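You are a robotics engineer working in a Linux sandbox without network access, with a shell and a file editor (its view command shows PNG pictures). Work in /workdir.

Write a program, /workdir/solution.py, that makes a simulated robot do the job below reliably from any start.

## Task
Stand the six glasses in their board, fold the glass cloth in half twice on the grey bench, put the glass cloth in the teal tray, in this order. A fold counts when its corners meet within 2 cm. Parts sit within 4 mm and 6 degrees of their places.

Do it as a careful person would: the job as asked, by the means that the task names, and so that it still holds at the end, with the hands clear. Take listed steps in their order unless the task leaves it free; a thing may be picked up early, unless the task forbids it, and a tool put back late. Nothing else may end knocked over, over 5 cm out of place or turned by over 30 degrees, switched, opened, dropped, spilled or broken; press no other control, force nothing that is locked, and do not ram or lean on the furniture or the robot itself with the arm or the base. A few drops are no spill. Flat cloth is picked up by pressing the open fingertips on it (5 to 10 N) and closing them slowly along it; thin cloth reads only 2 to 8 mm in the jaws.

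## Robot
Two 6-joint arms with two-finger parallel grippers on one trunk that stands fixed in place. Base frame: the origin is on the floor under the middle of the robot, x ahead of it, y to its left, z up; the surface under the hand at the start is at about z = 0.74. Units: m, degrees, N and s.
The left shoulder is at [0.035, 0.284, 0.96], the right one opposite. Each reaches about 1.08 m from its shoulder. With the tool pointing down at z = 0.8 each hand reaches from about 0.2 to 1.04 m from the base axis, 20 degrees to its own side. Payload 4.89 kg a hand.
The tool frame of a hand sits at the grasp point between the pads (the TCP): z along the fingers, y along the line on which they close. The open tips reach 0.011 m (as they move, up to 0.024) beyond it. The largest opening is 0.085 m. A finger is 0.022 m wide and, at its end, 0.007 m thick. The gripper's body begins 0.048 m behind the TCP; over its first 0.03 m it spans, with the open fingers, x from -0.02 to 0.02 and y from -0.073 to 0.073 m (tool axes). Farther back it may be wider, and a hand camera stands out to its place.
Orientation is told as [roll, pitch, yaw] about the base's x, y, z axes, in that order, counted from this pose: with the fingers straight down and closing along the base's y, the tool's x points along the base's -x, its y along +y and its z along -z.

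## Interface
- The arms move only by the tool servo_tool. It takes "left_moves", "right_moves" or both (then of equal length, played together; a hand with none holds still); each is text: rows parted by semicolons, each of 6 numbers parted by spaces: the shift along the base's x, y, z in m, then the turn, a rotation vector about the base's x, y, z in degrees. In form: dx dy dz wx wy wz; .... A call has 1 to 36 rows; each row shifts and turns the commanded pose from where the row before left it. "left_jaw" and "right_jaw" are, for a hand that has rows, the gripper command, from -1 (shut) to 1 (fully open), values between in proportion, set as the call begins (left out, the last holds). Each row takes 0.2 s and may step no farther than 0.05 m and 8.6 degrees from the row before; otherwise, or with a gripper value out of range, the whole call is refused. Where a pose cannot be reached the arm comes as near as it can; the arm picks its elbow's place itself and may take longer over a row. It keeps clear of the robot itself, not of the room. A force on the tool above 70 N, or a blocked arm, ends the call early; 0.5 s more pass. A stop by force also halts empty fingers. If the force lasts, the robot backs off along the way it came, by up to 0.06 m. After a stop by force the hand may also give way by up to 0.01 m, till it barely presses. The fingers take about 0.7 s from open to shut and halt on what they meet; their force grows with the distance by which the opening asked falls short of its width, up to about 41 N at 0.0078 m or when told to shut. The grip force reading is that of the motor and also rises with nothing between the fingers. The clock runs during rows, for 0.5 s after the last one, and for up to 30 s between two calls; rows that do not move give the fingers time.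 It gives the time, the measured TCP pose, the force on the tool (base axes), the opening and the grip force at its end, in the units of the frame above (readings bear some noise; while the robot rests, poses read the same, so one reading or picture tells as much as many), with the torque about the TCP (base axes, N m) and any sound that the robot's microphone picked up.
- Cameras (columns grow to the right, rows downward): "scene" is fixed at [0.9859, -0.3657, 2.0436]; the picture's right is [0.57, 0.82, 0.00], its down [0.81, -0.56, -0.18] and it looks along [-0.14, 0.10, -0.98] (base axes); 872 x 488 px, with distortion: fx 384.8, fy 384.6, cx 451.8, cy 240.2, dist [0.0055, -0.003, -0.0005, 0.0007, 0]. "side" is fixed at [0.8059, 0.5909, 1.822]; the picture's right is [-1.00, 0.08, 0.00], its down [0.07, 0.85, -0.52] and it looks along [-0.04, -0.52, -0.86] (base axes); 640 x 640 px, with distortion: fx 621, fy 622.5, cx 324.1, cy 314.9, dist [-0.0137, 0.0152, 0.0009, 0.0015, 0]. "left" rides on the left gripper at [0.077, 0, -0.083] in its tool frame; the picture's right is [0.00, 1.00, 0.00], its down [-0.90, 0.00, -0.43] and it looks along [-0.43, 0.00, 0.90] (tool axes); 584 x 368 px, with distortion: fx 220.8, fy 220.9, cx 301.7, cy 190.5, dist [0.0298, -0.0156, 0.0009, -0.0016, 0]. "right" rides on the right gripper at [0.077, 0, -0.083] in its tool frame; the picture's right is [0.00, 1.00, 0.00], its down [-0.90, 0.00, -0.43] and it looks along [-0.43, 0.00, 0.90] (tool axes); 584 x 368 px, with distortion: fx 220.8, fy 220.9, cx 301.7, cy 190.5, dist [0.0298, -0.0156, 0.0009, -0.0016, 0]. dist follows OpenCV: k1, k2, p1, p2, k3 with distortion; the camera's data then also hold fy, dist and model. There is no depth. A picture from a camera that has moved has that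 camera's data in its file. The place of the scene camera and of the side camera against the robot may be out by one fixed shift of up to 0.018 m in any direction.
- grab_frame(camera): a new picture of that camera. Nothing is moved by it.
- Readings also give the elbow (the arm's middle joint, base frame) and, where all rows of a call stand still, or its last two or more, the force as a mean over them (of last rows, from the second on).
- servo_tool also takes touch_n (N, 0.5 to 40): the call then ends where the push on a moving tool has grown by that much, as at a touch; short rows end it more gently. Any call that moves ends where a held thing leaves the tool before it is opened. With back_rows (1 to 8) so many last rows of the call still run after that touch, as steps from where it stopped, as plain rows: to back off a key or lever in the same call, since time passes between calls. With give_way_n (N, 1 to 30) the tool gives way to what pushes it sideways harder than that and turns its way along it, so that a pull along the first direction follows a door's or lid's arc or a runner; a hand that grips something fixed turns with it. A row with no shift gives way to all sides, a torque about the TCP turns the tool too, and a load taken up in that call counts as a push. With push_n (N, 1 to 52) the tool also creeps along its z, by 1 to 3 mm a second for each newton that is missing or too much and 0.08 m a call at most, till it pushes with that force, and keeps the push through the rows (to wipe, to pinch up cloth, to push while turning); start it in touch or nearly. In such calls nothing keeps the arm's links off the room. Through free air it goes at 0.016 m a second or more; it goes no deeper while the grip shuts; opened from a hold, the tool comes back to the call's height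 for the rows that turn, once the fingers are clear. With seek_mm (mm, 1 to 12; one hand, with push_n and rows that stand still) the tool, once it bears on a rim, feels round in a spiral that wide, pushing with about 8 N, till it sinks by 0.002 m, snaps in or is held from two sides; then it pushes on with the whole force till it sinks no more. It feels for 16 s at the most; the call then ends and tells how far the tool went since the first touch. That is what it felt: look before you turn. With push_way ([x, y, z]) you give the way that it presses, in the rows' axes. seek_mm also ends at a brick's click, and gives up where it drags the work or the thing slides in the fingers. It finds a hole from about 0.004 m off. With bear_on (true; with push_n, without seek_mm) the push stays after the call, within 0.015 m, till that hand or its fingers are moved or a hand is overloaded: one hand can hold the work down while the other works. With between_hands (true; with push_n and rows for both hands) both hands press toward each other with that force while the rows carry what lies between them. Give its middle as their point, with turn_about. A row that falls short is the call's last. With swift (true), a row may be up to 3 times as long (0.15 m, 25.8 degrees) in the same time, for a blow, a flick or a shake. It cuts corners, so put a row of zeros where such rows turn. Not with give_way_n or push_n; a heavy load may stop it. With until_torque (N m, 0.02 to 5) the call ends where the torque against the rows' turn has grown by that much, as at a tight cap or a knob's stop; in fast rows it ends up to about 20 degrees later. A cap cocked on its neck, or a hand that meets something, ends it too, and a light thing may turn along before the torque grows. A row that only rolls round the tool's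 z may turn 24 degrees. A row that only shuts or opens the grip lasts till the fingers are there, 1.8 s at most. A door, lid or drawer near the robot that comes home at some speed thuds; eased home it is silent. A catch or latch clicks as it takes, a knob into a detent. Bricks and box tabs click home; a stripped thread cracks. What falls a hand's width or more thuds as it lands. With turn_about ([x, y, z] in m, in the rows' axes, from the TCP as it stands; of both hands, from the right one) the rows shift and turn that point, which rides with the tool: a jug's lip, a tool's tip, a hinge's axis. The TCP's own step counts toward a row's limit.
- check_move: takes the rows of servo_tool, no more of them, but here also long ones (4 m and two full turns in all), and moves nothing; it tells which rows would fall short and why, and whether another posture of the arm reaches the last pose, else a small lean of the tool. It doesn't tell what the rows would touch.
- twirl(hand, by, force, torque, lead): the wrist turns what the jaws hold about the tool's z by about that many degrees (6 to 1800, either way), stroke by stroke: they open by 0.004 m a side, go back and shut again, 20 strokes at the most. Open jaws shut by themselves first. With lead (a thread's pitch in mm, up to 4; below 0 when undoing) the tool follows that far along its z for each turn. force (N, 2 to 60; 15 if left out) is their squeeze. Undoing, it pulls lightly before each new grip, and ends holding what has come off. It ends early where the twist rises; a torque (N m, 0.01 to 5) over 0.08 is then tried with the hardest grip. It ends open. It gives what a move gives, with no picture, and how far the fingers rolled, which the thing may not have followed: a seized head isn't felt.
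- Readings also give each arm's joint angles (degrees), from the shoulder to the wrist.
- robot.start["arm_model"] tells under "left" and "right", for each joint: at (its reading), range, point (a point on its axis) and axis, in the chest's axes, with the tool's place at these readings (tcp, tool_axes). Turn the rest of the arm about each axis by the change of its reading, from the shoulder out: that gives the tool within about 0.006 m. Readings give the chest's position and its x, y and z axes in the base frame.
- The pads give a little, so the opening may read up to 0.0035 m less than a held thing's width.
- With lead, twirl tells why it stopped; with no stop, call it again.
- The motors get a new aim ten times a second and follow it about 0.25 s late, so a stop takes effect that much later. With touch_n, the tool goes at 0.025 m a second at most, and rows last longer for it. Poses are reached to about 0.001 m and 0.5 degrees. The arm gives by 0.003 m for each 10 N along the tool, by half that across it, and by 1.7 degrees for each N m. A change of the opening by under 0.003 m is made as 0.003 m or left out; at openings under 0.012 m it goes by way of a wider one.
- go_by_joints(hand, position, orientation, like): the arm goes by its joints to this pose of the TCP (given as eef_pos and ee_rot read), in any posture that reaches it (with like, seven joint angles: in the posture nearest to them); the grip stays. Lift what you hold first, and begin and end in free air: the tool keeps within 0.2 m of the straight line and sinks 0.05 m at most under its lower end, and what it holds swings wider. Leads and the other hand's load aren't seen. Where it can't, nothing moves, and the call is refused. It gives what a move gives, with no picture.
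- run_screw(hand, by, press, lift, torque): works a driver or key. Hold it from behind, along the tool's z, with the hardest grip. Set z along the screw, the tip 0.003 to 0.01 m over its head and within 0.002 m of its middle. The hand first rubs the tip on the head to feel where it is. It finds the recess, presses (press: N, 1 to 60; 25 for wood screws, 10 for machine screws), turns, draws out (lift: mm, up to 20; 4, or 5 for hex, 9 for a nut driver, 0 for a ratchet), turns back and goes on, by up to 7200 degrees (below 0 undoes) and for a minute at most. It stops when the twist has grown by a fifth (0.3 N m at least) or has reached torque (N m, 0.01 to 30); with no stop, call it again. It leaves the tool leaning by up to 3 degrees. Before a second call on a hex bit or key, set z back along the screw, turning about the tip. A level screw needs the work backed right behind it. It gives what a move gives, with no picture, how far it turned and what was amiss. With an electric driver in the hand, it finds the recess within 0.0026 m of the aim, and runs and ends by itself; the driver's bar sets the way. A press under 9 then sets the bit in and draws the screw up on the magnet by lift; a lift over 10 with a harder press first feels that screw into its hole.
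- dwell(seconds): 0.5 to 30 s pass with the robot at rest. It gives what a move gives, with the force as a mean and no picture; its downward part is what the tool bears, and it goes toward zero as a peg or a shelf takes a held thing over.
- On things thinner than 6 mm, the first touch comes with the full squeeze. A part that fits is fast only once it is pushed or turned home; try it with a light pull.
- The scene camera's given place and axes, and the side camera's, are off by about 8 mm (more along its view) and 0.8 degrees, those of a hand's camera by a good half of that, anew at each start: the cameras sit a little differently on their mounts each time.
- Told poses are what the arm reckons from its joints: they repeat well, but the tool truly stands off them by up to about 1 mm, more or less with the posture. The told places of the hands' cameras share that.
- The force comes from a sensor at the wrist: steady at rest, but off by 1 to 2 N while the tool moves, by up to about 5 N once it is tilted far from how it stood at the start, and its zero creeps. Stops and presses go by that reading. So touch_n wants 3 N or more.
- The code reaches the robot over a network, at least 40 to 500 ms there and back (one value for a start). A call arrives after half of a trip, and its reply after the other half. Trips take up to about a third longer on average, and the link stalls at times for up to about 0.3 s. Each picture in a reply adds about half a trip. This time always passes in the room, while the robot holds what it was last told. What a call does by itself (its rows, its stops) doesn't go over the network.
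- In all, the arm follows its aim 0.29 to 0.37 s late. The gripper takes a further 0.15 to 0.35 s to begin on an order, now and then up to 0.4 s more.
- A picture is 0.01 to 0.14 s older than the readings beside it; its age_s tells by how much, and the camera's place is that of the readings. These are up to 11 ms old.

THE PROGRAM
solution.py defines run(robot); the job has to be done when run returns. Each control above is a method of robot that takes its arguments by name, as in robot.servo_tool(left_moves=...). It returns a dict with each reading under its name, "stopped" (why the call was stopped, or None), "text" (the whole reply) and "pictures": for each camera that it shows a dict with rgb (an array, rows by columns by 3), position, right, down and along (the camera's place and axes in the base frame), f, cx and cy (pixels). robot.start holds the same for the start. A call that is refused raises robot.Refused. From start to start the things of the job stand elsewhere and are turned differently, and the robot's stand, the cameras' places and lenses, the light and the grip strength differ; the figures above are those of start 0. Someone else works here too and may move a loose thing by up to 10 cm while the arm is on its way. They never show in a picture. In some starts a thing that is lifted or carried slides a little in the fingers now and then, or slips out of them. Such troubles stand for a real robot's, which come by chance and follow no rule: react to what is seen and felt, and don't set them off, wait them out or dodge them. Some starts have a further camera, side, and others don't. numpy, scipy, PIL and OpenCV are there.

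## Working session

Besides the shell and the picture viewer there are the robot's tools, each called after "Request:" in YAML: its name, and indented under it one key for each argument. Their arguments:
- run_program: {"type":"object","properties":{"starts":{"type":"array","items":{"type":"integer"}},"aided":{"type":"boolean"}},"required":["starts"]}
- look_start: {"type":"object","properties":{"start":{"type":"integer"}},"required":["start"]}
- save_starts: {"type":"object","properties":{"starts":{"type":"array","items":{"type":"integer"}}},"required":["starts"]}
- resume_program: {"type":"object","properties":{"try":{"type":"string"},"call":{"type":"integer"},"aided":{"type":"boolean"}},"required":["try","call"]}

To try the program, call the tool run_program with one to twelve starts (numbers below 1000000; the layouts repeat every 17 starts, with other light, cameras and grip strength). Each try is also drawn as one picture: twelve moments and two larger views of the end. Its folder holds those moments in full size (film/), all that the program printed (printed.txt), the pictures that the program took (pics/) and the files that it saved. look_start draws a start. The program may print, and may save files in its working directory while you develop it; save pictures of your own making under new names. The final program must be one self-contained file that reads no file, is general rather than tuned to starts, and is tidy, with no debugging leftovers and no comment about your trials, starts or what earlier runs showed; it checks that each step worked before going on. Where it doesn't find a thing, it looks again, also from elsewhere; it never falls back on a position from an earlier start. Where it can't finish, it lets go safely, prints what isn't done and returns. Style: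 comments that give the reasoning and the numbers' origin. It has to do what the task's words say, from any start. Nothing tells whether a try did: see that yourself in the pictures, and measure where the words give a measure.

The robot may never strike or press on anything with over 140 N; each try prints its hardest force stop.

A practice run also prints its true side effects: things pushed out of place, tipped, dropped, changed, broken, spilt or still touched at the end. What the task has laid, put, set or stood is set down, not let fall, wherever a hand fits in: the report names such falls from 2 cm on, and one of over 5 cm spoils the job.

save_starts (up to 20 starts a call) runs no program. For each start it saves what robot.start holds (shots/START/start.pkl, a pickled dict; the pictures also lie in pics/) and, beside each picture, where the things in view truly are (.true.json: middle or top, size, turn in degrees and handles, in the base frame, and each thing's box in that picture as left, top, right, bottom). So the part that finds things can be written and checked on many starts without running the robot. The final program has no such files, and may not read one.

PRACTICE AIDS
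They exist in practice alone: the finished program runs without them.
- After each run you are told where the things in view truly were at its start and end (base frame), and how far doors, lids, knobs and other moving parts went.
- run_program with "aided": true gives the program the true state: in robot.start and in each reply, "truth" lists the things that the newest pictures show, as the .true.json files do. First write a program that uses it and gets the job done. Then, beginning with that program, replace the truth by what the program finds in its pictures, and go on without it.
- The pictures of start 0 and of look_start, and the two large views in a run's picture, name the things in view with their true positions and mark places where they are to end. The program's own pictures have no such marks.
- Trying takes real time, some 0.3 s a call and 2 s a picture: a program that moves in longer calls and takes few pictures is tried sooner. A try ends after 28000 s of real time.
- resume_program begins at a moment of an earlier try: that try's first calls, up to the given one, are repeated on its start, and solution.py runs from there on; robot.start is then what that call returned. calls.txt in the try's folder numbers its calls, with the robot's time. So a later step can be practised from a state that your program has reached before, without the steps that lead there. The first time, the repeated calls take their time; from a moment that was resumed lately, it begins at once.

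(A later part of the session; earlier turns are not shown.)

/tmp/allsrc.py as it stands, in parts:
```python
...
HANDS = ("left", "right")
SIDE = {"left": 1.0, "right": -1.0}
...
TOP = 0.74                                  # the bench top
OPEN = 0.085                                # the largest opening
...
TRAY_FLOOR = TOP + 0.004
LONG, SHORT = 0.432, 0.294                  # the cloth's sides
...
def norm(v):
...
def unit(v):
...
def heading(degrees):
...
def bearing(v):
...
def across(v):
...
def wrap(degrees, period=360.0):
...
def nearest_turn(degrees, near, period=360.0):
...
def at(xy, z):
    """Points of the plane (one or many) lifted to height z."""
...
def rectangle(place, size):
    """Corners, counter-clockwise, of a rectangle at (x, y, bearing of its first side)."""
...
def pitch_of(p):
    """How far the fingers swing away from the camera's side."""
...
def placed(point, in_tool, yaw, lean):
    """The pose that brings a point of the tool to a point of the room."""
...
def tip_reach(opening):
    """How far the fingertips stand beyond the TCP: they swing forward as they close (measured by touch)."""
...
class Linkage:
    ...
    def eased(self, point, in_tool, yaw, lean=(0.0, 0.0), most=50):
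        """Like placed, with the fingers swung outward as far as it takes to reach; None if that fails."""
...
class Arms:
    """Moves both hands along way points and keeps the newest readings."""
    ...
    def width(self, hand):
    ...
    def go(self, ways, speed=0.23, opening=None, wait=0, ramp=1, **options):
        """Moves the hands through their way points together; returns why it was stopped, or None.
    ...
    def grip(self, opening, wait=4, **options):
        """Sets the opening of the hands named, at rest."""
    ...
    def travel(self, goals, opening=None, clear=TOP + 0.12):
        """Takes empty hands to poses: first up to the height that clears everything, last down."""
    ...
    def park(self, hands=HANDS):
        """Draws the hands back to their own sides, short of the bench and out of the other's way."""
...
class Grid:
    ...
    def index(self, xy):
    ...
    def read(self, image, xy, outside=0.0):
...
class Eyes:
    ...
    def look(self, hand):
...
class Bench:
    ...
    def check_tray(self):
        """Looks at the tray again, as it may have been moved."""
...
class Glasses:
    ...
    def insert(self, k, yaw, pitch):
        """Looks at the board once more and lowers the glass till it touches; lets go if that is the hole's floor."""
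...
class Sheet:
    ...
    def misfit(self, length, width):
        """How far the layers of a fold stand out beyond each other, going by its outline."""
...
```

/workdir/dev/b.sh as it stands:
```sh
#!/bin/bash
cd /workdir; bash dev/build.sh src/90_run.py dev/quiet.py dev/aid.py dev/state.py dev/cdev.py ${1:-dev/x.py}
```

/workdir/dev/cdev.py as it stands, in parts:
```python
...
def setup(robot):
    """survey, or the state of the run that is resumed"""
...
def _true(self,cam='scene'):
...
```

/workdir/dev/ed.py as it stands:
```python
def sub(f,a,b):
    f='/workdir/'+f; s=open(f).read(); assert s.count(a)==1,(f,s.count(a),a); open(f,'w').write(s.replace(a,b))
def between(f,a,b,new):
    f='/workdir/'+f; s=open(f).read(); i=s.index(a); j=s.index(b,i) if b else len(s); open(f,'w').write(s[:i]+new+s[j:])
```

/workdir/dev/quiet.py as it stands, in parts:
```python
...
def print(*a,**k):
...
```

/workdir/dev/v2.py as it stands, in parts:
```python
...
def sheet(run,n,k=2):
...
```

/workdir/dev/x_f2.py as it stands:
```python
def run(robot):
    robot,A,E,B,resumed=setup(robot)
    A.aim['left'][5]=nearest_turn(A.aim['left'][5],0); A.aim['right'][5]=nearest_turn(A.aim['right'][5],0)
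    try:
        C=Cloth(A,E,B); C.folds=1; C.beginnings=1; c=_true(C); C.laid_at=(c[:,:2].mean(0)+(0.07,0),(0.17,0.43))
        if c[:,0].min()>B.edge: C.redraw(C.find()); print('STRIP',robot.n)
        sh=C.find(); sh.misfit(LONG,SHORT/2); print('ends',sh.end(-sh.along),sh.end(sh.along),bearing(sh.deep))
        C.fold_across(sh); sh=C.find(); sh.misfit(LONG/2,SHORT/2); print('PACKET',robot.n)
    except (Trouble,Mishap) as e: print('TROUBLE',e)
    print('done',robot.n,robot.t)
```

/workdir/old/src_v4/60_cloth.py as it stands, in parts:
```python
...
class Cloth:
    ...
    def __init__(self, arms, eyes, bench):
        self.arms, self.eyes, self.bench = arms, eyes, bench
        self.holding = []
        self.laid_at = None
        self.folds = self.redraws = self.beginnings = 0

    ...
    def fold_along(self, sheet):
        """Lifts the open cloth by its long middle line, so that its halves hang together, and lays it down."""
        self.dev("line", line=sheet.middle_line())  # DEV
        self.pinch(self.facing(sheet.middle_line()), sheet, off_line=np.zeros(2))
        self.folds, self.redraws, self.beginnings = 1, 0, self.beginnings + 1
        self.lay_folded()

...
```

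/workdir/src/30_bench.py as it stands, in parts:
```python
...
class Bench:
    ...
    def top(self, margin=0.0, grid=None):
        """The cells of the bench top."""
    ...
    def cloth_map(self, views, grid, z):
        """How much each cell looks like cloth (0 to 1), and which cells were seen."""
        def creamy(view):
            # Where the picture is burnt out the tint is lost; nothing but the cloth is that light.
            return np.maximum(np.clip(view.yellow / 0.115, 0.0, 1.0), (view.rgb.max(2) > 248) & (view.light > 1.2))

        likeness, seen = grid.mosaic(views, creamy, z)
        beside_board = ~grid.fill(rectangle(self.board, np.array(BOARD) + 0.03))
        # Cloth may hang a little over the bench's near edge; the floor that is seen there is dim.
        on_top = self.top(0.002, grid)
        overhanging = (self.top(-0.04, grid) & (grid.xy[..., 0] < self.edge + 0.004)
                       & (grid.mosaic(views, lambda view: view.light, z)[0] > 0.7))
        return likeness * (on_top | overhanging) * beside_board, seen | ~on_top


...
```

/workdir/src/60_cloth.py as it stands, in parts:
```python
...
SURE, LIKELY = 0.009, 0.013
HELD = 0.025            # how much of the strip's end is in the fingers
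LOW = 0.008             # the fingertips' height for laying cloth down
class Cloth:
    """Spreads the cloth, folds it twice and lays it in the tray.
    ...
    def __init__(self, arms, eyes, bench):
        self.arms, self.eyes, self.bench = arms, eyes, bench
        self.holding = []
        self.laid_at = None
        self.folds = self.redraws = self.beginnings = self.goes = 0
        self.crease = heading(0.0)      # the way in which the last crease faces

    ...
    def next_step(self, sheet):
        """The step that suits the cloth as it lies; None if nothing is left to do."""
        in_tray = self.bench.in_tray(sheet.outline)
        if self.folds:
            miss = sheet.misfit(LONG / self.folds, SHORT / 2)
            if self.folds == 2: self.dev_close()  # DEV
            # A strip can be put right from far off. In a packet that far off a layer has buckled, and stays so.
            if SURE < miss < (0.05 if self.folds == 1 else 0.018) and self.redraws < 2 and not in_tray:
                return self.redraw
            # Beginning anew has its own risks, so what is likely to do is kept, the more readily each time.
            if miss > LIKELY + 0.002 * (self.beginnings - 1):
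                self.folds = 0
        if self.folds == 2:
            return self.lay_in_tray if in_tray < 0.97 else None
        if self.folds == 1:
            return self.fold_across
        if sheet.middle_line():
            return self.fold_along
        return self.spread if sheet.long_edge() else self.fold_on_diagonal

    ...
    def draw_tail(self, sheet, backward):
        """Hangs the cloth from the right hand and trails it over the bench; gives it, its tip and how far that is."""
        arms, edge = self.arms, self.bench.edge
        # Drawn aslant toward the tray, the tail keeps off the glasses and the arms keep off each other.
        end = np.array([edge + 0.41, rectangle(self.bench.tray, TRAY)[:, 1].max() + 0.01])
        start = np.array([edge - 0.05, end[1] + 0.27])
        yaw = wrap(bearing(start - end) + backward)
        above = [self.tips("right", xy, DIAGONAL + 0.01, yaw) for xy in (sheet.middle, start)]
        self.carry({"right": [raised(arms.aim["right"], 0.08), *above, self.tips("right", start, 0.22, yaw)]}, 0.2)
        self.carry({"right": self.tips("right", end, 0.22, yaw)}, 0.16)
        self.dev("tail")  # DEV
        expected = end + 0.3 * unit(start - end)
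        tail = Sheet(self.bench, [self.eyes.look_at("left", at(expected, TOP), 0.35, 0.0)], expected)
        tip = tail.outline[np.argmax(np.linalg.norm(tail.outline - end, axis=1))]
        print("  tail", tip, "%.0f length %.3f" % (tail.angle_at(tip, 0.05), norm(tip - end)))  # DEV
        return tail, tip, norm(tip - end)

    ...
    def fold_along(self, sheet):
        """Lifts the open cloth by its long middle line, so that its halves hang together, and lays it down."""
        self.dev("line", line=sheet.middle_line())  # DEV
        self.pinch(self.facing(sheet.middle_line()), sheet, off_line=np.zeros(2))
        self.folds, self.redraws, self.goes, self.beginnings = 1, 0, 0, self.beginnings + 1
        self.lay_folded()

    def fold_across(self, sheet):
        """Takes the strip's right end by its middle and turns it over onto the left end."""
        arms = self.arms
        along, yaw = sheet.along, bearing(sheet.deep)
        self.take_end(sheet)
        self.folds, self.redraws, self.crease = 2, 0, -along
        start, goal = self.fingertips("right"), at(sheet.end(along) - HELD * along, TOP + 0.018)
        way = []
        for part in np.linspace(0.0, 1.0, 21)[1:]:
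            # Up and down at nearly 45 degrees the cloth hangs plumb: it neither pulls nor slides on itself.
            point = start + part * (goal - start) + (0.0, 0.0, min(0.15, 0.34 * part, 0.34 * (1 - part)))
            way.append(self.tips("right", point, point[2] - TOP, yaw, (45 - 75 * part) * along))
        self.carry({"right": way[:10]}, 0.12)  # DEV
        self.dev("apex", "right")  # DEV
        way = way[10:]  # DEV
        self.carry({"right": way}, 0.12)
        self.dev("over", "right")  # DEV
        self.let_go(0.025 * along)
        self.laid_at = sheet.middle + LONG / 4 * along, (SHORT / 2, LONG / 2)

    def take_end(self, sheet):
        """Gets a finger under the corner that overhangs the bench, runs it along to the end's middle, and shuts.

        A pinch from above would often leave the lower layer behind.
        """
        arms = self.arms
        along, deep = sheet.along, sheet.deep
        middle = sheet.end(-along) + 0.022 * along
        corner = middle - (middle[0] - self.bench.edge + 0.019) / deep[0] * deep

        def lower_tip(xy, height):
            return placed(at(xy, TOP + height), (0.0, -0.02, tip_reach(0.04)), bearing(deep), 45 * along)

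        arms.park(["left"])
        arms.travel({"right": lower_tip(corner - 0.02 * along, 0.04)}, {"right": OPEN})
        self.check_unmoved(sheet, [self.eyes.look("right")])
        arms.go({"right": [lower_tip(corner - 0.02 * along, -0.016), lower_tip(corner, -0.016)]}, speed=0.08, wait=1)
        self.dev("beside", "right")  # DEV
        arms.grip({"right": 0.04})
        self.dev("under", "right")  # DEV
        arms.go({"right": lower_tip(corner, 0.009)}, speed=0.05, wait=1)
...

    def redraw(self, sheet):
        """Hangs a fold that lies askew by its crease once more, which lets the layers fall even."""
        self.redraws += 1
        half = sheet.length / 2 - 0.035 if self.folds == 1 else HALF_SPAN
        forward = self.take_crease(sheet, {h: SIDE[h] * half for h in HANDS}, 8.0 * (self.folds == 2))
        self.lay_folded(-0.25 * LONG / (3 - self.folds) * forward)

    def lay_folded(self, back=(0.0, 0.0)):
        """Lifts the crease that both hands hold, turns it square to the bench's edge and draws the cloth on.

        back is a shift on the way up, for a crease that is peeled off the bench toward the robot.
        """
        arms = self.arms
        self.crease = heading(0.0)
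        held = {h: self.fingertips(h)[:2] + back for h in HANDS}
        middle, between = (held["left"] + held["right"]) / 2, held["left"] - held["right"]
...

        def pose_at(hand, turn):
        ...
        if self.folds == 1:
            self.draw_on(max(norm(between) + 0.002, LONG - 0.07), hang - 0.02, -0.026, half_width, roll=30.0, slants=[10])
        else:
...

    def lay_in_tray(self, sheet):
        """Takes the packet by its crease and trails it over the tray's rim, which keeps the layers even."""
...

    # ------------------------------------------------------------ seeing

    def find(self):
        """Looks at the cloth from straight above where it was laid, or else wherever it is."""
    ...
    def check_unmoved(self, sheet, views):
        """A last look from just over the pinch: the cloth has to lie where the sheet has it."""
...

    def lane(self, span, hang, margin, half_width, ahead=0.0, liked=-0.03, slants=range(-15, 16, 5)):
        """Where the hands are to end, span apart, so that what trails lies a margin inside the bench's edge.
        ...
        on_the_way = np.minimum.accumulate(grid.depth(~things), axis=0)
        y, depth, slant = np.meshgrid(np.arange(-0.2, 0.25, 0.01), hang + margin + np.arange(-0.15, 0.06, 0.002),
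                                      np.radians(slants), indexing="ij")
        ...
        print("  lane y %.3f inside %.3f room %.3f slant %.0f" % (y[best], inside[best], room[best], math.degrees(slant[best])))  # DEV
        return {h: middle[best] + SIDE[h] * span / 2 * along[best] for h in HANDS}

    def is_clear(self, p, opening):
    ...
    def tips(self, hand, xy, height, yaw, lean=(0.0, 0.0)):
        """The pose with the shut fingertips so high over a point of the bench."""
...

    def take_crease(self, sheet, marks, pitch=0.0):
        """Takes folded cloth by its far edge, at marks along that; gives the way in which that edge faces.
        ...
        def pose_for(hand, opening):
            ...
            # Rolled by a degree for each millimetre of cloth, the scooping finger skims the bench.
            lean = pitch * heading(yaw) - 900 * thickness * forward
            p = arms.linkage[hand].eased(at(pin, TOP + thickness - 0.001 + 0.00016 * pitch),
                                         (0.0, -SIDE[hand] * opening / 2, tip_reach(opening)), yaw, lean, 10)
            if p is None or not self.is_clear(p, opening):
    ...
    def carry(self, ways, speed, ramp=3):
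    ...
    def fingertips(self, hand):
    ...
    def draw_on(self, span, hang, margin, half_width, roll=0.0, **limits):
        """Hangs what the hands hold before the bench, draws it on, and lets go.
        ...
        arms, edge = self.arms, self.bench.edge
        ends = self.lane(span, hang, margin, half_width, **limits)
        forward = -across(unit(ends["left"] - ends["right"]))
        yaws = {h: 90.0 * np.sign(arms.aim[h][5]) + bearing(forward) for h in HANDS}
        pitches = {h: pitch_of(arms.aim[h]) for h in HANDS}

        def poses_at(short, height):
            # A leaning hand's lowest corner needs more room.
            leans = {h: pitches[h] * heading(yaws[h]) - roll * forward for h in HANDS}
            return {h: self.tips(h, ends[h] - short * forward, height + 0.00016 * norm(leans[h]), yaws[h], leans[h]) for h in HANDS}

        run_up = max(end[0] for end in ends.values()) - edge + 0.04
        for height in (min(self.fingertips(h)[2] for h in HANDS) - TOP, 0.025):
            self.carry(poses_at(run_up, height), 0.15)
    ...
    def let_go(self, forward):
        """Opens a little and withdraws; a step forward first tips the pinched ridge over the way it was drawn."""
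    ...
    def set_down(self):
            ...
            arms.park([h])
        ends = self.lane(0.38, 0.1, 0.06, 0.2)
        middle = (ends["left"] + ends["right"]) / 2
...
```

View /workdir/start0/pics/000_scene.png

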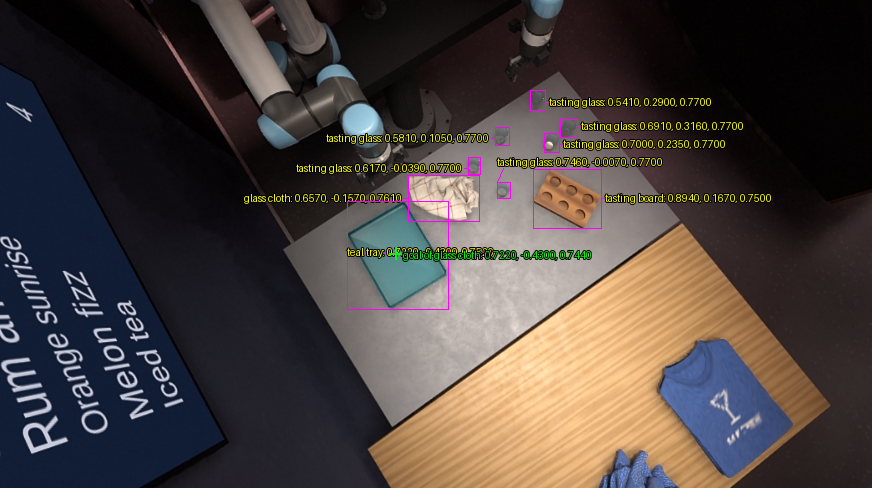

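```bash
cd /workdir && cp -r src old/src_T4 && python3 - <<'E'
import sys; sys.path.insert(0,'dev')
from ed import *
F='src/60_cloth.py'
between(F,'    def fold_across(self, sheet):','    def redraw(self, sheet):','''    def fold_across(self, sheet):
        """Takes the strip's left end by its middle and turns it over onto the right end."""
        inward, yaw = -sheet.along, bearing(sheet.deep)
        self.take_end(sheet)
        self.folds, self.redraws, self.crease = 2, 0, sheet.along
        start, goal = self.fingertips("left"), at(sheet.end(inward) - HELD * inward, TOP + 0.018)
        way = []
        for part in np.linspace(0.0, 1.0, 21)[1:]:
            # Up and down at nearly 45 degrees the cloth hangs plumb: it neither pulls nor slides on itself.
            point = start + part * (goal - start) + (0.0, 0.0, min(0.15, 0.34 * part, 0.34 * (1 - part)))
            way.append(self.tips("left", point, point[2] - TOP, yaw, (45 - 75 * part) * inward))
        self.carry({"left": way[:10]}, 0.12)  # DEV
        self.dev("apex", "left")  # DEV
        self.carry({"left": way[10:16]}, 0.12)  # DEV
        self.dev("down", "left")  # DEV
        way = way[16:]  # DEV
        self.carry({"left": way}, 0.12)
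        self.dev("over", "left")  # DEV
        self.let_go(0.025 * inward)
        self.laid_at = sheet.middle + LONG / 4 * inward, (SHORT / 2, LONG / 2)

    def take_end(self, sheet):
        """Gets a finger under the end that overhangs the bench, lifts that a little, and shuts on its faces.

        A pinch from above would often leave the lower layer behind.
        """
        arms, inward = self.arms, -sheet.along
        end = sheet.end(sheet.along)
        spot = np.array([end[0], max(end[1] - 0.022, self.bench.left + 0.008)])

        def lower_tip(back, height):
            return placed(at(spot - back * inward, TOP + height), (0.0, 0.02, tip_reach(0.04)), bearing(sheet.deep), 45 * inward)

        arms.park(["right"])
        arms.travel({"left": lower_tip(0.02, 0.04)}, {"left": OPEN})
        self.check_unmoved(sheet, [self.eyes.look("left")])
        arms.go({"left": [lower_tip(0.02, -0.016), lower_tip(0.0, -0.016)]}, speed=0.08, wait=1)
        self.dev("beside", "left")  # DEV
        arms.grip({"left": 0.04})
        self.dev("under", "left")  # DEV
        arms.go({"left": lower_tip(0.0, 0.004)}, speed=0.05, wait=1)
        self.dev("raised", "left")  # DEV
        arms.grip({"left": 0.0}, wait=6)
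        print("  end %.1f mm, overhang %.3f" % (1000 * arms.width("left"), end[1] - self.bench.left), self.fingertips("left"))  # DEV
        self.dev("shut", "left")  # DEV
        self.holding = ["left"]

''')
sub(F,'''hang - 0.02, -0.026, half_width, roll=30.0, slants=[10])''','''hang - 0.02, 0.015, half_width, roll=30.0,
                         ys=[self.bench.left + OVERHANG - LONG / 2], slants=[0])''')
sub(F,'''liked=-0.03, slants=range(-15, 16, 5)):''','''liked=-0.03, ys=np.arange(-0.2, 0.25, 0.01), slants=range(-15, 16, 5)):''')
sub(F,'''np.meshgrid(np.arange(-0.2, 0.25, 0.01), hang''','''np.meshgrid(ys, hang''')
sub('src/50_sheet.py','''HELD = 0.025 ''','''OVERHANG = 0.03         # how far the strip's left end is to stand out over the bench
HELD = 0.025 ''') if 'HELD = 0.025' in open('src/50_sheet.py').read() else sub(F,'''HELD = 0.025 ''','''OVERHANG = 0.03         # how far the strip's left end is to stand out over the bench
HELD = 0.025 ''')
sub('src/30_bench.py','''        # Cloth may hang a little over the bench's near edge; the floor that is seen there is dim.''','''        # Cloth may hang a little over the bench's near and left edges; the floor that is seen there is dim.''')
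sub('src/30_bench.py','''(self.top(-0.04, grid) & (grid.xy[..., 0] < self.edge + 0.004)
''','''(self.top(-0.05, grid) & ((grid.xy[..., 0] < self.edge + 0.004) | (grid.xy[..., 1] > self.left - 0.004))
''')
E
grep -n "def is_clear" -A 10 src/60_cloth.py | head -3; cat dev/mock3.py; sed -i 's/if c\[:,0\].min()>B.edge: C.redraw/if c[:,1].max()<B.left: C.redraw/; s/C.laid_at=(c\[:,:2\].mean(0)+(0.07,0),(0.17,0.43))/C.laid_at=(c[:,:2].mean(0)+(0.07,0),(0.17,0.43))/' dev/x_f2.py; bash dev/b.sh dev/x_f2.py
```

```text
349:    def is_clear(self, p, opening):
350-        """True if the hand keeps off the glasses, and its fingertips on the bench or on the tray's floor."""
351-        bench, grid = self.bench, self.bench.grid
"""dev: the second fold and the tray on the kinematic stand-in"""
import sys,re,runpy,os
os.chdir('/tmp'); src=open('/workdir/dev/mock.py').read().replace("runpy.run_path('/workdir/solution.py')['run'](Mock())","")
exec(src); G={}; exec(compile(open('/workdir/solution.py').read(),'solution.py','exec'),G); globals().update({k:v for k,v in G.items() if k[0]!='_'})
G['print']=lambda *a,**k:None; print=__builtins__.print
sys.path.insert(0,'/workdir/dev'); import lay
Bench.cloth_map=lambda self,views,grid,z:(grid.fill(shape[0])*1.0,np.ones(grid.shape,bool))
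Bench.find_rectangle=lambda s,*a:s.tray; G["BOUND"]=1e9
Arms.width=lambda self,h:max(0.005,self.reading[h+'_grip_width']); Cloth.dev=Cloth.dev_before=Cloth.dev_after=Cloth.dev_close=lambda *a,**k:None
for s in range(17):
    r=Spy(Mock()); A=Arms(r); E=Eyes(A); B=Bench(A,E); L=lay.layout(s); B.board,B.tray,B.edge,B.left=L.board,L.tray,L.edge,L.left
    C=Cloth(A,E,B); m=np.array([B.edge+0.18,0.0]); shape=[rectangle((*m,90),(LONG,SHORT))]
    ends=[]; lane=C.lane; C.lane=lambda *a,**k:(ends.append(lane(*a,**k)),ends[-1])[1]
    try:
        C.fold_along(C.find()); e=ends[-1]; b=bearing(e['left']-e['right']); m=(e['left']+e['right'])/2+(0.02-SHORT/4)*heading(b-90)
        shape[0]=rectangle((*m,b),(LONG+0.009,SHORT/2+0.004)); print(s,'edge %.2f'%B.edge,m.round(3),round(b),end=' ')
        C.fold_across(C.find()); print('folded',A.aim['left'][3:].round(),A.aim['right'][3:].round(),end=' ')
        shape[0]=rectangle((*(m+LONG/4*heading(b)),b),(LONG/2+0.009,SHORT/2+0.004)); C.lay_in_tray(C.find()); print('laid',A.aim['right'][3:].round())
    except Mishap as e: print('MISHAP',e)
```

Request:
resume_program:
  try: "053_start75"
  call: 248
  aided: true

```text
start 75: the program ran to its end; ended at 536 s after 48 calls; force stops 0; side effects: none; picture: runs/061_start75/film.png
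truly, at the start (base frame, m): tasting board middle [0.876, 0.242, 0.75], turned 19.0 degrees; tasting glass middle [0.677, 0.318, 0.77], turned -43.0 degrees; tasting glass middle [0.755, 0.432, 0.77], turned -142.0 degrees; tasting glass middle [0.616, 0.231, 0.77], turned 120.0 degrees; tasting glass middle [0.513, 0.418, 0.77], turned -33.0 degrees; tasting glass middle [0.603, 0.341, 0.77], turned -2.0 degrees; tasting glass middle [0.559, 0.116, 0.77], turned 153.0 degrees; glass cloth middle [0.673, -0.078, 0.76], its own corners [[0.639, 0.025, 0.749], [0.738, -0.01, 0.742], [0.674, -0.071, 0.792], [0.599, -0.199, 0.741]], 25% lying open; grey bench top [0.78, 0.0, 0.74], turned -90.0 degrees; linen tray top [0.757, -0.401, 0.744], turned -101.0 degrees; teal tray middle [0.757, -0.401, 0.752], turned -101.0 degrees
truly, at the end (base frame, m): tasting board middle [0.876, 0.243, 0.75], turned 19.0 degrees; tasting glass middle [0.926, 0.294, 0.776], turned -43.0 degrees; tasting glass middle [0.947, 0.233, 0.776], turned -142.0 degrees; tasting glass middle [0.885, 0.213, 0.776], turned 117.0 degrees; tasting glass middle [0.805, 0.252, 0.776], turned -34.0 degrees; tasting glass middle [0.866, 0.272, 0.776], turned -2.0 degrees; tasting glass middle [0.826, 0.192, 0.776], turned 153.0 degrees; glass cloth middle [0.519, 0.295, 0.746], its own corners [[0.449, 0.194, 0.743], [0.449, 0.19, 0.741], [0.459, 0.202, 0.767], [0.481, 0.199, 0.766]], 26% lying open; grey bench top [0.78, 0.0, 0.74], turned -90.0 degrees; linen tray top [0.757, -0.401, 0.744], turned -101.0 degrees
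done 48 535.5
```

```bash
cd /workdir && cat runs/061_start75/log.txt; python3 - <<'E'
import cv2,numpy as np,glob
F=sorted(glob.glob('runs/061_start75/pics/*_left.png'))[-9:]+sorted(glob.glob('runs/061_start75/pics/*_right.png'))[-1:]
F=F[1:]
ims=[cv2.resize(np.clip(255*(cv2.imread(f)[20:368,110:490]/255.)**0.7*1.1,0,255).astype(np.uint8),None,fx=1.35,fy=1.35) for f in F]
cv2.imwrite('pics/a.png',np.vstack([np.hstack(ims[i:i+3]) for i in range(0,9,3)]))
E
```

```text
[5 t=457 real=8] found gaps [ 0 -1  2]@[ 0.491 -0.199] [0 0 3]@[0.493 0.238] open 0.51 top 0.75 
  pin [(np.float64(6.2), np.float64(-2.7)), (np.float64(6.8), np.float64(-2.6))]
  retaken [(6.5, np.float64(3.5)), (4.7, np.float64(2.8))]
[15 t=471 real=59] retaken gaps [ 0 -2  2]@[ 0.488 -0.193] [10  2  3]@[0.5  0.24] open 0.47 top 0.757 
[17 t=474 real=76] hung gaps [-9  1  0]@[ 0.556 -0.193] [ -6 -13  13]@[0.533 0.228] open 0.13 top 0.919 
  lane y 0.404 inside 0.015 room 0.135 slant 0
[21 t=484 real=123] drawn gaps [1 5 2]@[0.449 0.196] [23  5  4]@[0.471 0.63 ] open 0.5 top 0.763 
STRIP 23
[26 t=493 real=140] found gaps [0 5 2]@[0.449 0.196] [23  6  3]@[0.47  0.627] open 0.51 top 0.757 
  oversize [ -2.  -5.  -8.  -6.  13.   5.  -4.  -2. -10.] [ 4.  4.  3.  3.  3.  4.  3.  4.  4.  4.  3.  4.  6.  4. -8.]
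ends [0.5233 0.1907] [0.5169 0.6269] 0.4814658164978027
  moved? gone 0.2 come 0.2 cm2
[31 t=502 real=154] beside gaps [0 5 2]@[0.449 0.196] [23  6  3]@[0.47  0.627] open 0.51 top 0.757 
[33 t=509 real=180] under gaps [0 5 2]@[0.449 0.196] [20  0  0]@[0.47 0.62] open 0.51 top 0.759 
[35 t=511 real=188] raised gaps [0 5 2]@[0.449 0.196] [20  4 11]@[0.472 0.627] open 0.51 top 0.759 
  end 3.6 mm, overhang 0.037 [0.517  0.5893 0.7567]
[37 t=513 real=207] shut gaps [0 5 2]@[0.449 0.196] [14 -7  8]@[0.481 0.607] open 0.49 top 0.771 
[39 t=517 real=236] apex gaps [0 5 2]@[0.449 0.196] [  0 -22  20]@[0.481 0.418] open 0.3 top 0.921 
[41 t=520 real=257] down gaps [0 5 2]@[0.449 0.196] [ 2 29  5]@[0.479 0.301] open 0.28 top 0.843 
[43 t=523 real=279] over x[-16 -16  10  20] y[-16 -20  26  11] z[-18 -20  28  10] 3D 71 2D 53 at [0.464 0.21  0.761] open 0.26 top 0.789 
[48 t=536 real=312] found x[-11 -11  -1  21] y[-2 -6  6  3] z[-11 -13  13  12] 3D 42 2D 33 at [0.46  0.196 0.754] open 0.26 top 0.781 
  oversize [ 1.  1.  0.  1. -1.  1. -1. -1.  1.] [ 3.  1.  4.  3.  4.  3.  4.  4.  3.  4.  6.  7.  8. 10. 12.]
PACKET 48
done 48 535.5
```

View /workdir/pics/a.png

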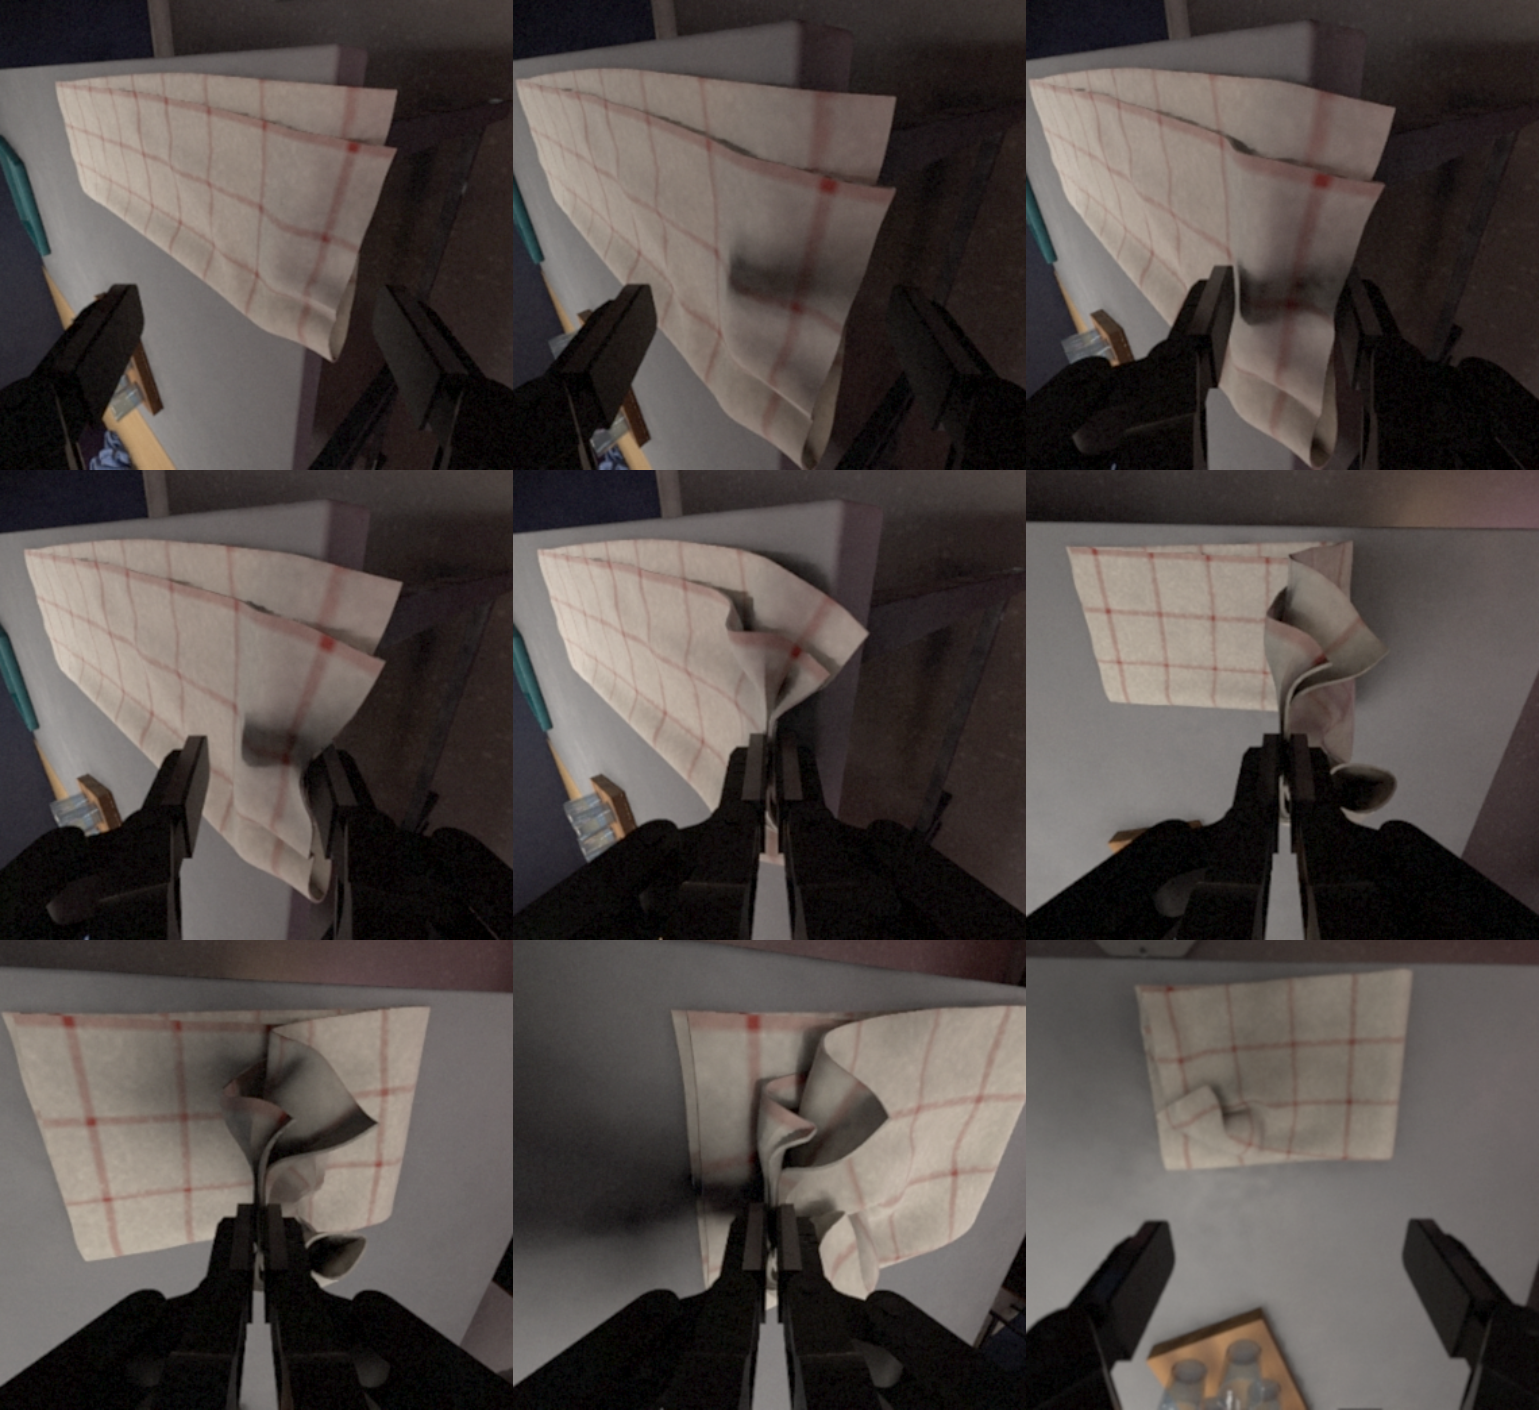

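```bash
cd /workdir && grep -n "self.lane(\|draw_on(" src/60_cloth.py && python3 - <<'E'
import sys; sys.path.insert(0,'dev')
from ed import *
F='src/60_cloth.py'
sub(F,'(45 - 75 * part) * inward','(45 - 100 * part) * inward')
sub(F,'HELD * inward, TOP + 0.018)','HELD * inward, TOP + 0.022)')
between(F,'    def redraw(self, sheet):','    def lay_in_tray(self, sheet):','''    def redraw(self, sheet):
        """Hangs a fold by its crease once more, which lets the layers fall even, and lays it square to the edge."""
        self.redraws += 1
        if self.folds == 1:
            forward = self.take_crease(sheet, {h: SIDE[h] * (sheet.length / 2 - 0.035) for h in HANDS})
        else:
            forward = self.take_crease(sheet, {"left": 0.0})
        self.lay_folded(forward, 0.25 * LONG / (3 - self.folds))

    def lay_folded(self, forward, back=0.0):
        """Lifts the crease that is held, turns it square to the bench's edge and draws the cloth on.

        forward is the way in which it faces. One that is peeled off the bench goes back on its way up.
        """
        arms = self.arms
        self.crease = heading(0.0)
        held = {h: self.fingertips(h)[:2] - back * forward for h in self.holding}
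        middle = np.mean(list(held.values()), axis=0)
        span = 2 * norm(held["left"] - middle)
        hang, half_width = (SHORT / 2, LONG / 2) if self.folds == 1 else (LONG / 2, SHORT / 4)

        def pose_at(hand, turn):
            yaw = arms.aim[hand][5] + turn
            xy = middle + SIDE[hand] * span / 2 * across(heading(bearing(forward) + turn))
            return self.tips(hand, xy, hang + 0.02, yaw, pitch_of(arms.aim[hand]) * heading(yaw))

        turns = np.linspace(0.0, -bearing(forward), 10)
        ways = {h: [pose_at(h, turn) for turn in turns] for h in held}
        self.carry({h: way[0] for h, way in ways.items()}, 0.15)
        self.dev("hung", "side" if self.folds == 2 else "scene")  # DEV
        if abs(turns[-1]) > 10:
            self.carry(ways, 0.1)
        # The fingers hold 2 cm of each half. The strip's holds are 3 cm inside its ends, with any pleat drawn out.
        if self.folds == 1:
            self.draw_on(max(span + 0.002, LONG - 0.07), hang - 0.02, 0.015, half_width, roll=30.0,
                         ys=[self.bench.left + OVERHANG - LONG / 2], slants=[0])
        else:
            # The packet needs room to be taken again and to swing round to the tray.
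            self.draw_on(0.0, hang - 0.02, 0.05, half_width, ahead=0.025, liked=self.bench.tray[1] + 0.46)

''')
sub(F,'''        self.lay_folded()
''','''        self.lay_folded(-across(unit((self.fingertips("left") - self.fingertips("right"))[:2])))
''')
sub(F,'''        return {h: middle[best] + SIDE[h] * span / 2 * along[best] for h in HANDS}
''','''        return {h: middle[best] + SIDE[h] * span / 2 * along[best] for h in HANDS}, -across(along[best])
''')
sub(F,'''        ends = self.lane(span, hang, margin, half_width, **limits)
        forward = -across(unit(ends["left"] - ends["right"]))
        yaws = {h: 90.0 * np.sign(arms.aim[h][5]) + bearing(forward) for h in HANDS}
        pitches = {h: pitch_of(arms.aim[h]) for h in HANDS}
''','''        ends, forward = self.lane(span, hang, margin, half_width, **limits)
        yaws = {h: 90.0 * np.sign(arms.aim[h][5]) + bearing(forward) for h in hands}
        pitches = {h: pitch_of(arms.aim[h]) for h in hands}
''')
sub(F,'''        arms, edge = self.arms, self.bench.edge
        ends, forward''','''        arms, edge, hands = self.arms, self.bench.edge, self.holding
        ends, forward''')
sub(F,'''roll * forward for h in HANDS}''','''roll * forward for h in hands}''')
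sub(F,'''yaws[h], leans[h]) for h in HANDS}''','''yaws[h], leans[h]) for h in hands}''')
sub(F,'''(min(self.fingertips(h)[2] for h in HANDS) - TOP, 0.025)''','''(min(self.fingertips(h)[2] for h in hands) - TOP, 0.025)''')
sub(F,'ends = self.lane(0.38, 0.1, 0.06, 0.2)','ends = self.lane(0.38, 0.1, 0.06, 0.2)[0]')
sub(F,'def take_crease(self, sheet, marks, pitch=0.0):','def take_crease(self, sheet, marks):')
sub(F,'''            lean = pitch * heading(yaw) - 900 * thickness * forward
            p = arms.linkage[hand].eased(at(pin, TOP + thickness - 0.001 + 0.00016 * pitch),
                                         (0.0, -SIDE[hand] * opening / 2, tip_reach(opening)), yaw, lean, 10)''','''            p = arms.linkage[hand].eased(at(pin, TOP + thickness - 0.001), (0.0, -SIDE[hand] * opening / 2, tip_reach(opening)),
                                         yaw, -900 * thickness * forward, 10)''')
sub(F,'''            # Beginning anew has its own''','''            # Hanging also opens the corners that have flopped back as the end was turned over.
            if self.crease[0] < 0.7 and miss < 0.025:
                return self.redraw
            # Beginning anew has its own''')
E
cat > dev/x_f2.py <<'E'
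def run(robot):
    robot,A,E,B,resumed=setup(robot)
    A.aim['left'][5]=nearest_turn(A.aim['left'][5],0); A.aim['right'][5]=nearest_turn(A.aim['right'][5],0)
    try:
        C=Cloth(A,E,B); C.folds=1; C.beginnings=1; c=_true(C); C.laid_at=(c[:,:2].mean(0)+(0.07,0),(0.17,0.43))
        if c[:,1].max()<B.left: C.redraw(C.find()); print('STRIP',robot.n)
        sh=C.find(); sh.misfit(LONG,SHORT/2); print('ends',sh.end(-sh.along),sh.end(sh.along),bearing(sh.deep))
        C.fold_across(sh); sh=C.find(); sh.misfit(LONG/2,SHORT/2); print('PACKET',robot.n)
        C.redraw(sh); sh=C.find(); sh.misfit(LONG/2,SHORT/2); print('REDRAWN',robot.n)
        C.lay_in_tray(sh); sh=C.find(); sh.misfit(LONG/2,SHORT/2)
    except (Trouble,Mishap) as e: print('TROUBLE',e)
    print('done',robot.n,robot.t)
E
bash dev/b.sh dev/x_f2.py
python3 - <<'E'
import re
s=open('/workdir/dev/mock3.py').read()
i=s.index('    try:')
s=s[:i]+'''    try:
        C.fold_along(C.find()); e,f=ends[-1]; b=bearing(f)+90; m=(e['left']+e['right'])/2+(0.02-SHORT/4)*f
        shape[0]=rectangle((*m,b),(LONG+0.009,SHORT/2+0.004)); print(s,'edge %.2f'%B.edge,m.round(3),A.aim['right'][3:].round(),end=' ')
        C.fold_across(C.find()); print('folded',A.aim['left'][3:].round(),end=' ')
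        shape[0]=rectangle((*(m-LONG/4*heading(b)),b),(LONG/2+0.009,SHORT/2+0.004)); C.redraw(C.find()); e,f=ends[-1]; print('redrawn',e['left'].round(2),end=' ')
        shape[0]=rectangle((*(e['left']+(0.02-LONG/4)*f),bearing(f)),(LONG/2+0.009,SHORT/2+0.004)); C.lay_in_tray(C.find()); print('laid',A.aim['right'][3:].round())
    except Mishap as e: print('MISHAP',e)
'''
s=s.replace("Arms.width=","Cloth.bear_down=lambda *a:None; Arms.width=")
open('/workdir/dev/mock3.py','w').write(s)
E
python3 dev/mock3.py 0
```

```text
103:        self.draw_on(span, 0.21, 0.05, 0.1)
156:        self.draw_on(span, 0.25, 0.05, LONG / 2)
243:            self.draw_on(max(norm(between) + 0.002, LONG - 0.07), hang - 0.02, 0.015, half_width, roll=30.0,
247:            self.draw_on(norm(between), hang - 0.02, 0.05, half_width, ahead=0.025, liked=self.bench.tray[1] + 0.46)
512:    def draw_on(self, span, hang, margin, half_width, roll=0.0, **limits):
518:        ends = self.lane(span, hang, margin, half_width, **limits)
558:        ends = self.lane(0.38, 0.1, 0.06, 0.2)
0 edge 0.49 [0.579 0.254] [-0. -0. 90.] folded [ 0. -0. -0.] redrawn [ 0.74 -0.01] laid [-0. -0. 83.]
1 edge 0.44 [0.529 0.254] [-0.  0. 90.] folded [-0. -0.  0.] redrawn [ 0.69 -0.19] laid [ 0.  0. 87.]
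MISHAP there is no room to pinch the cloth
3 edge 0.54 [0.629 0.354] [ 0.  8. 90.] folded [ 0. -0.  0.] redrawn [0.79 0.09] laid [ -0.  -0. 105.]
4 edge 0.54 [0.629 0.354] [ 0.  8. 90.] folded [ 0. -0.  0.] redrawn [0.79 0.02] laid [  0.   0. 101.]
5 edge 0.49 [0.579 0.304] [ 0. -0. 90.] folded [-0. -0. -0.] redrawn [0.74 0.02] laid [ 0. -0. 85.]
6 edge 0.44 [0.529 0.304] [ 0.  0. 90.] folded [-0. -0.  0.] redrawn [0.69 0.02] laid [ 0.  0. 73.]
7 edge 0.44 [0.529 0.404] [ 0.  3. 90.] folded [ 0. -0.  0.] redrawn [0.69 0.06] laid [ 0.  0. 77.]
8 edge 0.59 [0.679 0.354] [ 0. 13. 90.] folded [ 0. -0.  0.] redrawn [0.84 0.11] MISHAP there is no room to take the crease
9 edge 0.49 [0.579 0.254] [-0. -0. 90.] folded [ 0. -0.  0.] redrawn [ 0.74 -0.04] laid [ -0.  -0. 106.]
10 edge 0.44 [0.529 0.254] [-0. -0. 90.] folded [ 0. -0. -0.] redrawn [ 0.69 -0.09] laid [-0. -0. 92.]
11 edge 0.54 [0.629 0.404] [ 0. 13. 90.] folded [ 0. -0.  0.] redrawn [0.79 0.01] laid [ 0.  0. 77.]
12 edge 0.44 [0.529 0.254] [ 0. -0. 90.] folded [-0. -0.  0.] redrawn [ 0.69 -0.06] laid [  0.   0. 104.]
13 edge 0.44 [0.529 0.404] [-0.  3. 90.] folded [ 0. -0.  0.] redrawn [0.69 0.06] laid [ 0. -0. 76.]
14 edge 0.49 [0.579 0.354] [ 0.  3. 90.] folded [ 0. -0. -0.] redrawn [ 0.74 -0.04] laid [-0.  0. 84.]
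15 edge 0.59 [0.679 0.454] [ 0. 24. 90.] folded [-0. -0.  0.] redrawn [0.84 0.19] MISHAP there is no room to take the crease
16 edge 0.54 [0.629 0.254] [-0.  1. 90.] folded [ 0. -0.  0.] redrawn [ 0.79 -0.18] laid [-0. -0. 83.]
```

```bash
cd /workdir && python3 - <<'E'
import sys; sys.path.insert(0,'dev')
from ed import *
F='src/60_cloth.py'
between(F,'    def redraw(self, sheet):','    # ------------------------------------------------------------ seeing','''    def redraw(self, sheet):
        """Hangs a fold by its crease once more, which lets the layers fall even, and lays it square to the edge."""
        self.redraws += 1
        marks = {h: SIDE[h] * (sheet.length / 2 - 0.035) for h in HANDS} if self.folds == 1 else {"left": 0.0}
        span = self.hang(self.take_crease(sheet, marks), heading(0.0), peel=True)
        if self.folds == 1:
            self.lay_strip(span)
        else:
            self.draw_on(0.0, LONG / 2 - 0.02, 0.03, SHORT / 4, ahead=0.025, liked=-0.05)

    def hang(self, forward, wanted, peel):
        """Lifts the crease that is held and turns it from the way that it faces to the way wanted.

        One that is peeled off the bench goes back on its way up. Gives how far apart the hands are.
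        """
        arms, depth = self.arms, (SHORT, LONG)[self.folds - 1] / 2
        self.crease = wanted
        held = [self.fingertips(h)[:2] for h in self.holding]
        middle, span = np.mean(held, axis=0) - peel * 0.75 * depth * forward, norm(held[0] - held[-1])

        def pose_at(hand, turn):
            xy = middle + SIDE[hand] * span / 2 * across(heading(bearing(forward) + turn))
            yaw = arms.aim[hand][5] + turn
            return self.tips(hand, xy, depth + 0.02, yaw, pitch_of(arms.aim[hand]) * heading(yaw))

        turns = np.linspace(0.0, wrap(bearing(wanted) - bearing(forward)), 10)
        self.carry({h: pose_at(h, 0.0) for h in self.holding}, 0.15)
        self.dev("hung", "scene")  # DEV
        self.carry({h: [pose_at(h, turn) for turn in turns] for h in self.holding}, 0.1, 0)
        return span

    def lay_strip(self, span):
        """Draws the strip on, with its left end standing out over the bench's left edge."""
        # The fingers hold 2 cm of each half, and 3 cm inside each end once any pleat is drawn out.
        self.draw_on(max(span + 0.002, LONG - 0.07), SHORT / 2 - 0.02, 0.015, LONG / 2, roll=30.0,
                     ys=[self.bench.left + OVERHANG - LONG / 2], slants=[0])

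    def lay_in_tray(self, sheet):
        """Hangs the packet before the bench and trails it over the tray's near rim, which keeps the layers even."""
        bench = self.bench
        bench.check_tray()
        way = heading(wrap(bench.tray[2], 180.0))
        self.hang(self.take_crease(sheet, {"right": 0.0}), way, peel=True)
        end, yaw = bench.tray[:2] + 0.088 * way, self.arms.aim["right"][5]
        start = end - (end[0] - bench.edge + 0.04) / way[0] * way
        for height in (LONG / 2 + 0.05, 0.06):
            self.carry({"right": self.tips("right", start, height, yaw)}, 0.15)
        self.carry({"right": [self.tips("right", end - 0.11 * way, 0.06, yaw),
                              self.tips("right", end, TRAY_FLOOR - TOP + LOW, yaw)]}, 0.12, 2)
        self.dev("laid")  # DEV
        self.let_go(0.012 * way)
        self.laid_at = bench.tray[:2], (LONG / 2, SHORT / 2)

''')
sub(F,'''        self.lay_folded(-across(unit((self.fingertips("left") - self.fingertips("right"))[:2])))
''','''        forward = -across(unit((self.fingertips("left") - self.fingertips("right"))[:2]))
        self.lay_strip(self.hang(forward, heading(0.0), peel=False))
''')
sub(F,"self.folds, self.redraws, self.goes, self.beginnings = 1, 0, 0, self.beginnings + 1","self.folds, self.redraws, self.beginnings = 1, 0, self.beginnings + 1")
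sub(F,"self.folds = self.redraws = self.beginnings = self.goes = 0","self.folds = self.redraws = self.beginnings = 0")
E
sed -i 's/m=np.array(\[B.edge+0.18,0.0\])/m=np.array([B.edge+0.18,max(0.0,rectangle(B.tray,TRAY)[:,1].max()+0.24)])/' dev/mock3.py; bash dev/b.sh dev/x_f2.py; python3 dev/mock3.py 0 | cut -c1-20,55-
```

```text
0 edge 0.49 [0.579 0. -0.] redrawn [ 0.72 -0.05] laid [ 0. -0. 87.]
1 edge 0.44 [0.529 0.  0.] redrawn [ 0.67 -0.15] laid [-0. -0. 92.]
2 edge 0.44 [0.529 0.  0.] redrawn [ 0.67 -0.02] laid [-0. -0. 67.]
3 edge 0.54 [0.629 0. -0.] redrawn [ 0.77 -0.05] laid [ -0.   0. 111.]
4 edge 0.54 [0.629 0.  0.] redrawn [ 0.77 -0.05] laid [ -0.   0. 108.]
5 edge 0.49 [0.579 0.  0.] redrawn [ 0.72 -0.05] laid [ 0.  0. 88.]
6 edge 0.44 [0.529 0.  0.] redrawn [ 0.67 -0.05] laid [ 0. -0. 76.]
7 edge 0.44 [0.529 0. -0.] redrawn [ 0.67 -0.05] laid [-0. -0. 79.]
8 edge 0.59 [0.679 0.  0.] redrawn [ 0.82 -0.05] laid [ 0.  0. 89.]
9 edge 0.49 [0.579 0.  0.] redrawn [ 0.72 -0.05] laid [ -0.   0. 113.]
10 edge 0.44 [0.529 0.  0.] redrawn [ 0.67 -0.05] laid [ 0. -0. 99.]
11 edge 0.54 [0.629 0.  0.] redrawn [ 0.77 -0.05] laid [ 0.  0. 81.]
12 edge 0.44 [0.529 0. -0.] redrawn [ 0.67 -0.05] laid [ -0.  -0. 111.]
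13 edge 0.44 [0.529 0.  0.] redrawn [ 0.67 -0.05] laid [ 0.  0. 78.]
14 edge 0.49 [0.579 0.  0.] redrawn [ 0.72 -0.05] laid [ 0. -0. 87.]
15 edge 0.59 [0.679 0. -0.] redrawn [ 0.82 -0.01] laid [-0. -0. 83.]
16 edge 0.54 [0.629 0.  0.] redrawn [ 0.77 -0.17] laid [-0. -0. 90.]
```

Request:
resume_program:
  try: "053_start75"
  call: 248
  aided: true

```text
start 75: the program ran to its end; ended at 622 s after 95 calls; force stops 0; side effects: none; picture: runs/062_start75/film.png
truly, at the start (base frame, m): tasting board middle [0.876, 0.242, 0.75], turned 19.0 degrees; tasting glass middle [0.677, 0.318, 0.77], turned -43.0 degrees; tasting glass middle [0.755, 0.432, 0.77], turned -142.0 degrees; tasting glass middle [0.616, 0.231, 0.77], turned 120.0 degrees; tasting glass middle [0.513, 0.418, 0.77], turned -33.0 degrees; tasting glass middle [0.603, 0.341, 0.77], turned -2.0 degrees; tasting glass middle [0.559, 0.116, 0.77], turned 153.0 degrees; glass cloth middle [0.673, -0.078, 0.76], its own corners [[0.639, 0.025, 0.749], [0.738, -0.01, 0.742], [0.674, -0.071, 0.792], [0.599, -0.199, 0.741]], 25% lying open; grey bench top [0.78, 0.0, 0.74], turned -90.0 degrees; linen tray top [0.757, -0.401, 0.744], turned -101.0 degrees; teal tray middle [0.757, -0.401, 0.752], turned -101.0 degrees
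truly, at the end (base frame, m): tasting board middle [0.876, 0.243, 0.75], turned 19.0 degrees; tasting glass middle [0.926, 0.294, 0.776], turned -43.0 degrees; tasting glass middle [0.947, 0.233, 0.776], turned -142.0 degrees; tasting glass middle [0.885, 0.213, 0.776], turned 117.0 degrees; tasting glass middle [0.805, 0.252, 0.776], turned -34.0 degrees; tasting glass middle [0.866, 0.272, 0.776], turned -2.0 degrees; tasting glass middle [0.826, 0.192, 0.776], turned 153.0 degrees; glass cloth middle [0.747, -0.4, 0.748], its own corners [[0.654, -0.317, 0.747], [0.653, -0.318, 0.745], [0.662, -0.298, 0.747], [0.652, -0.322, 0.753]], 28% lying open; grey bench top [0.78, 0.0, 0.74], turned -90.0 degrees; linen tray top [0.757, -0.401, 0.744], turned -101.0 degrees; teal tray middle [0.757, -0.401, 0.752], turned -101.0 degrees
done 95 622.3
```

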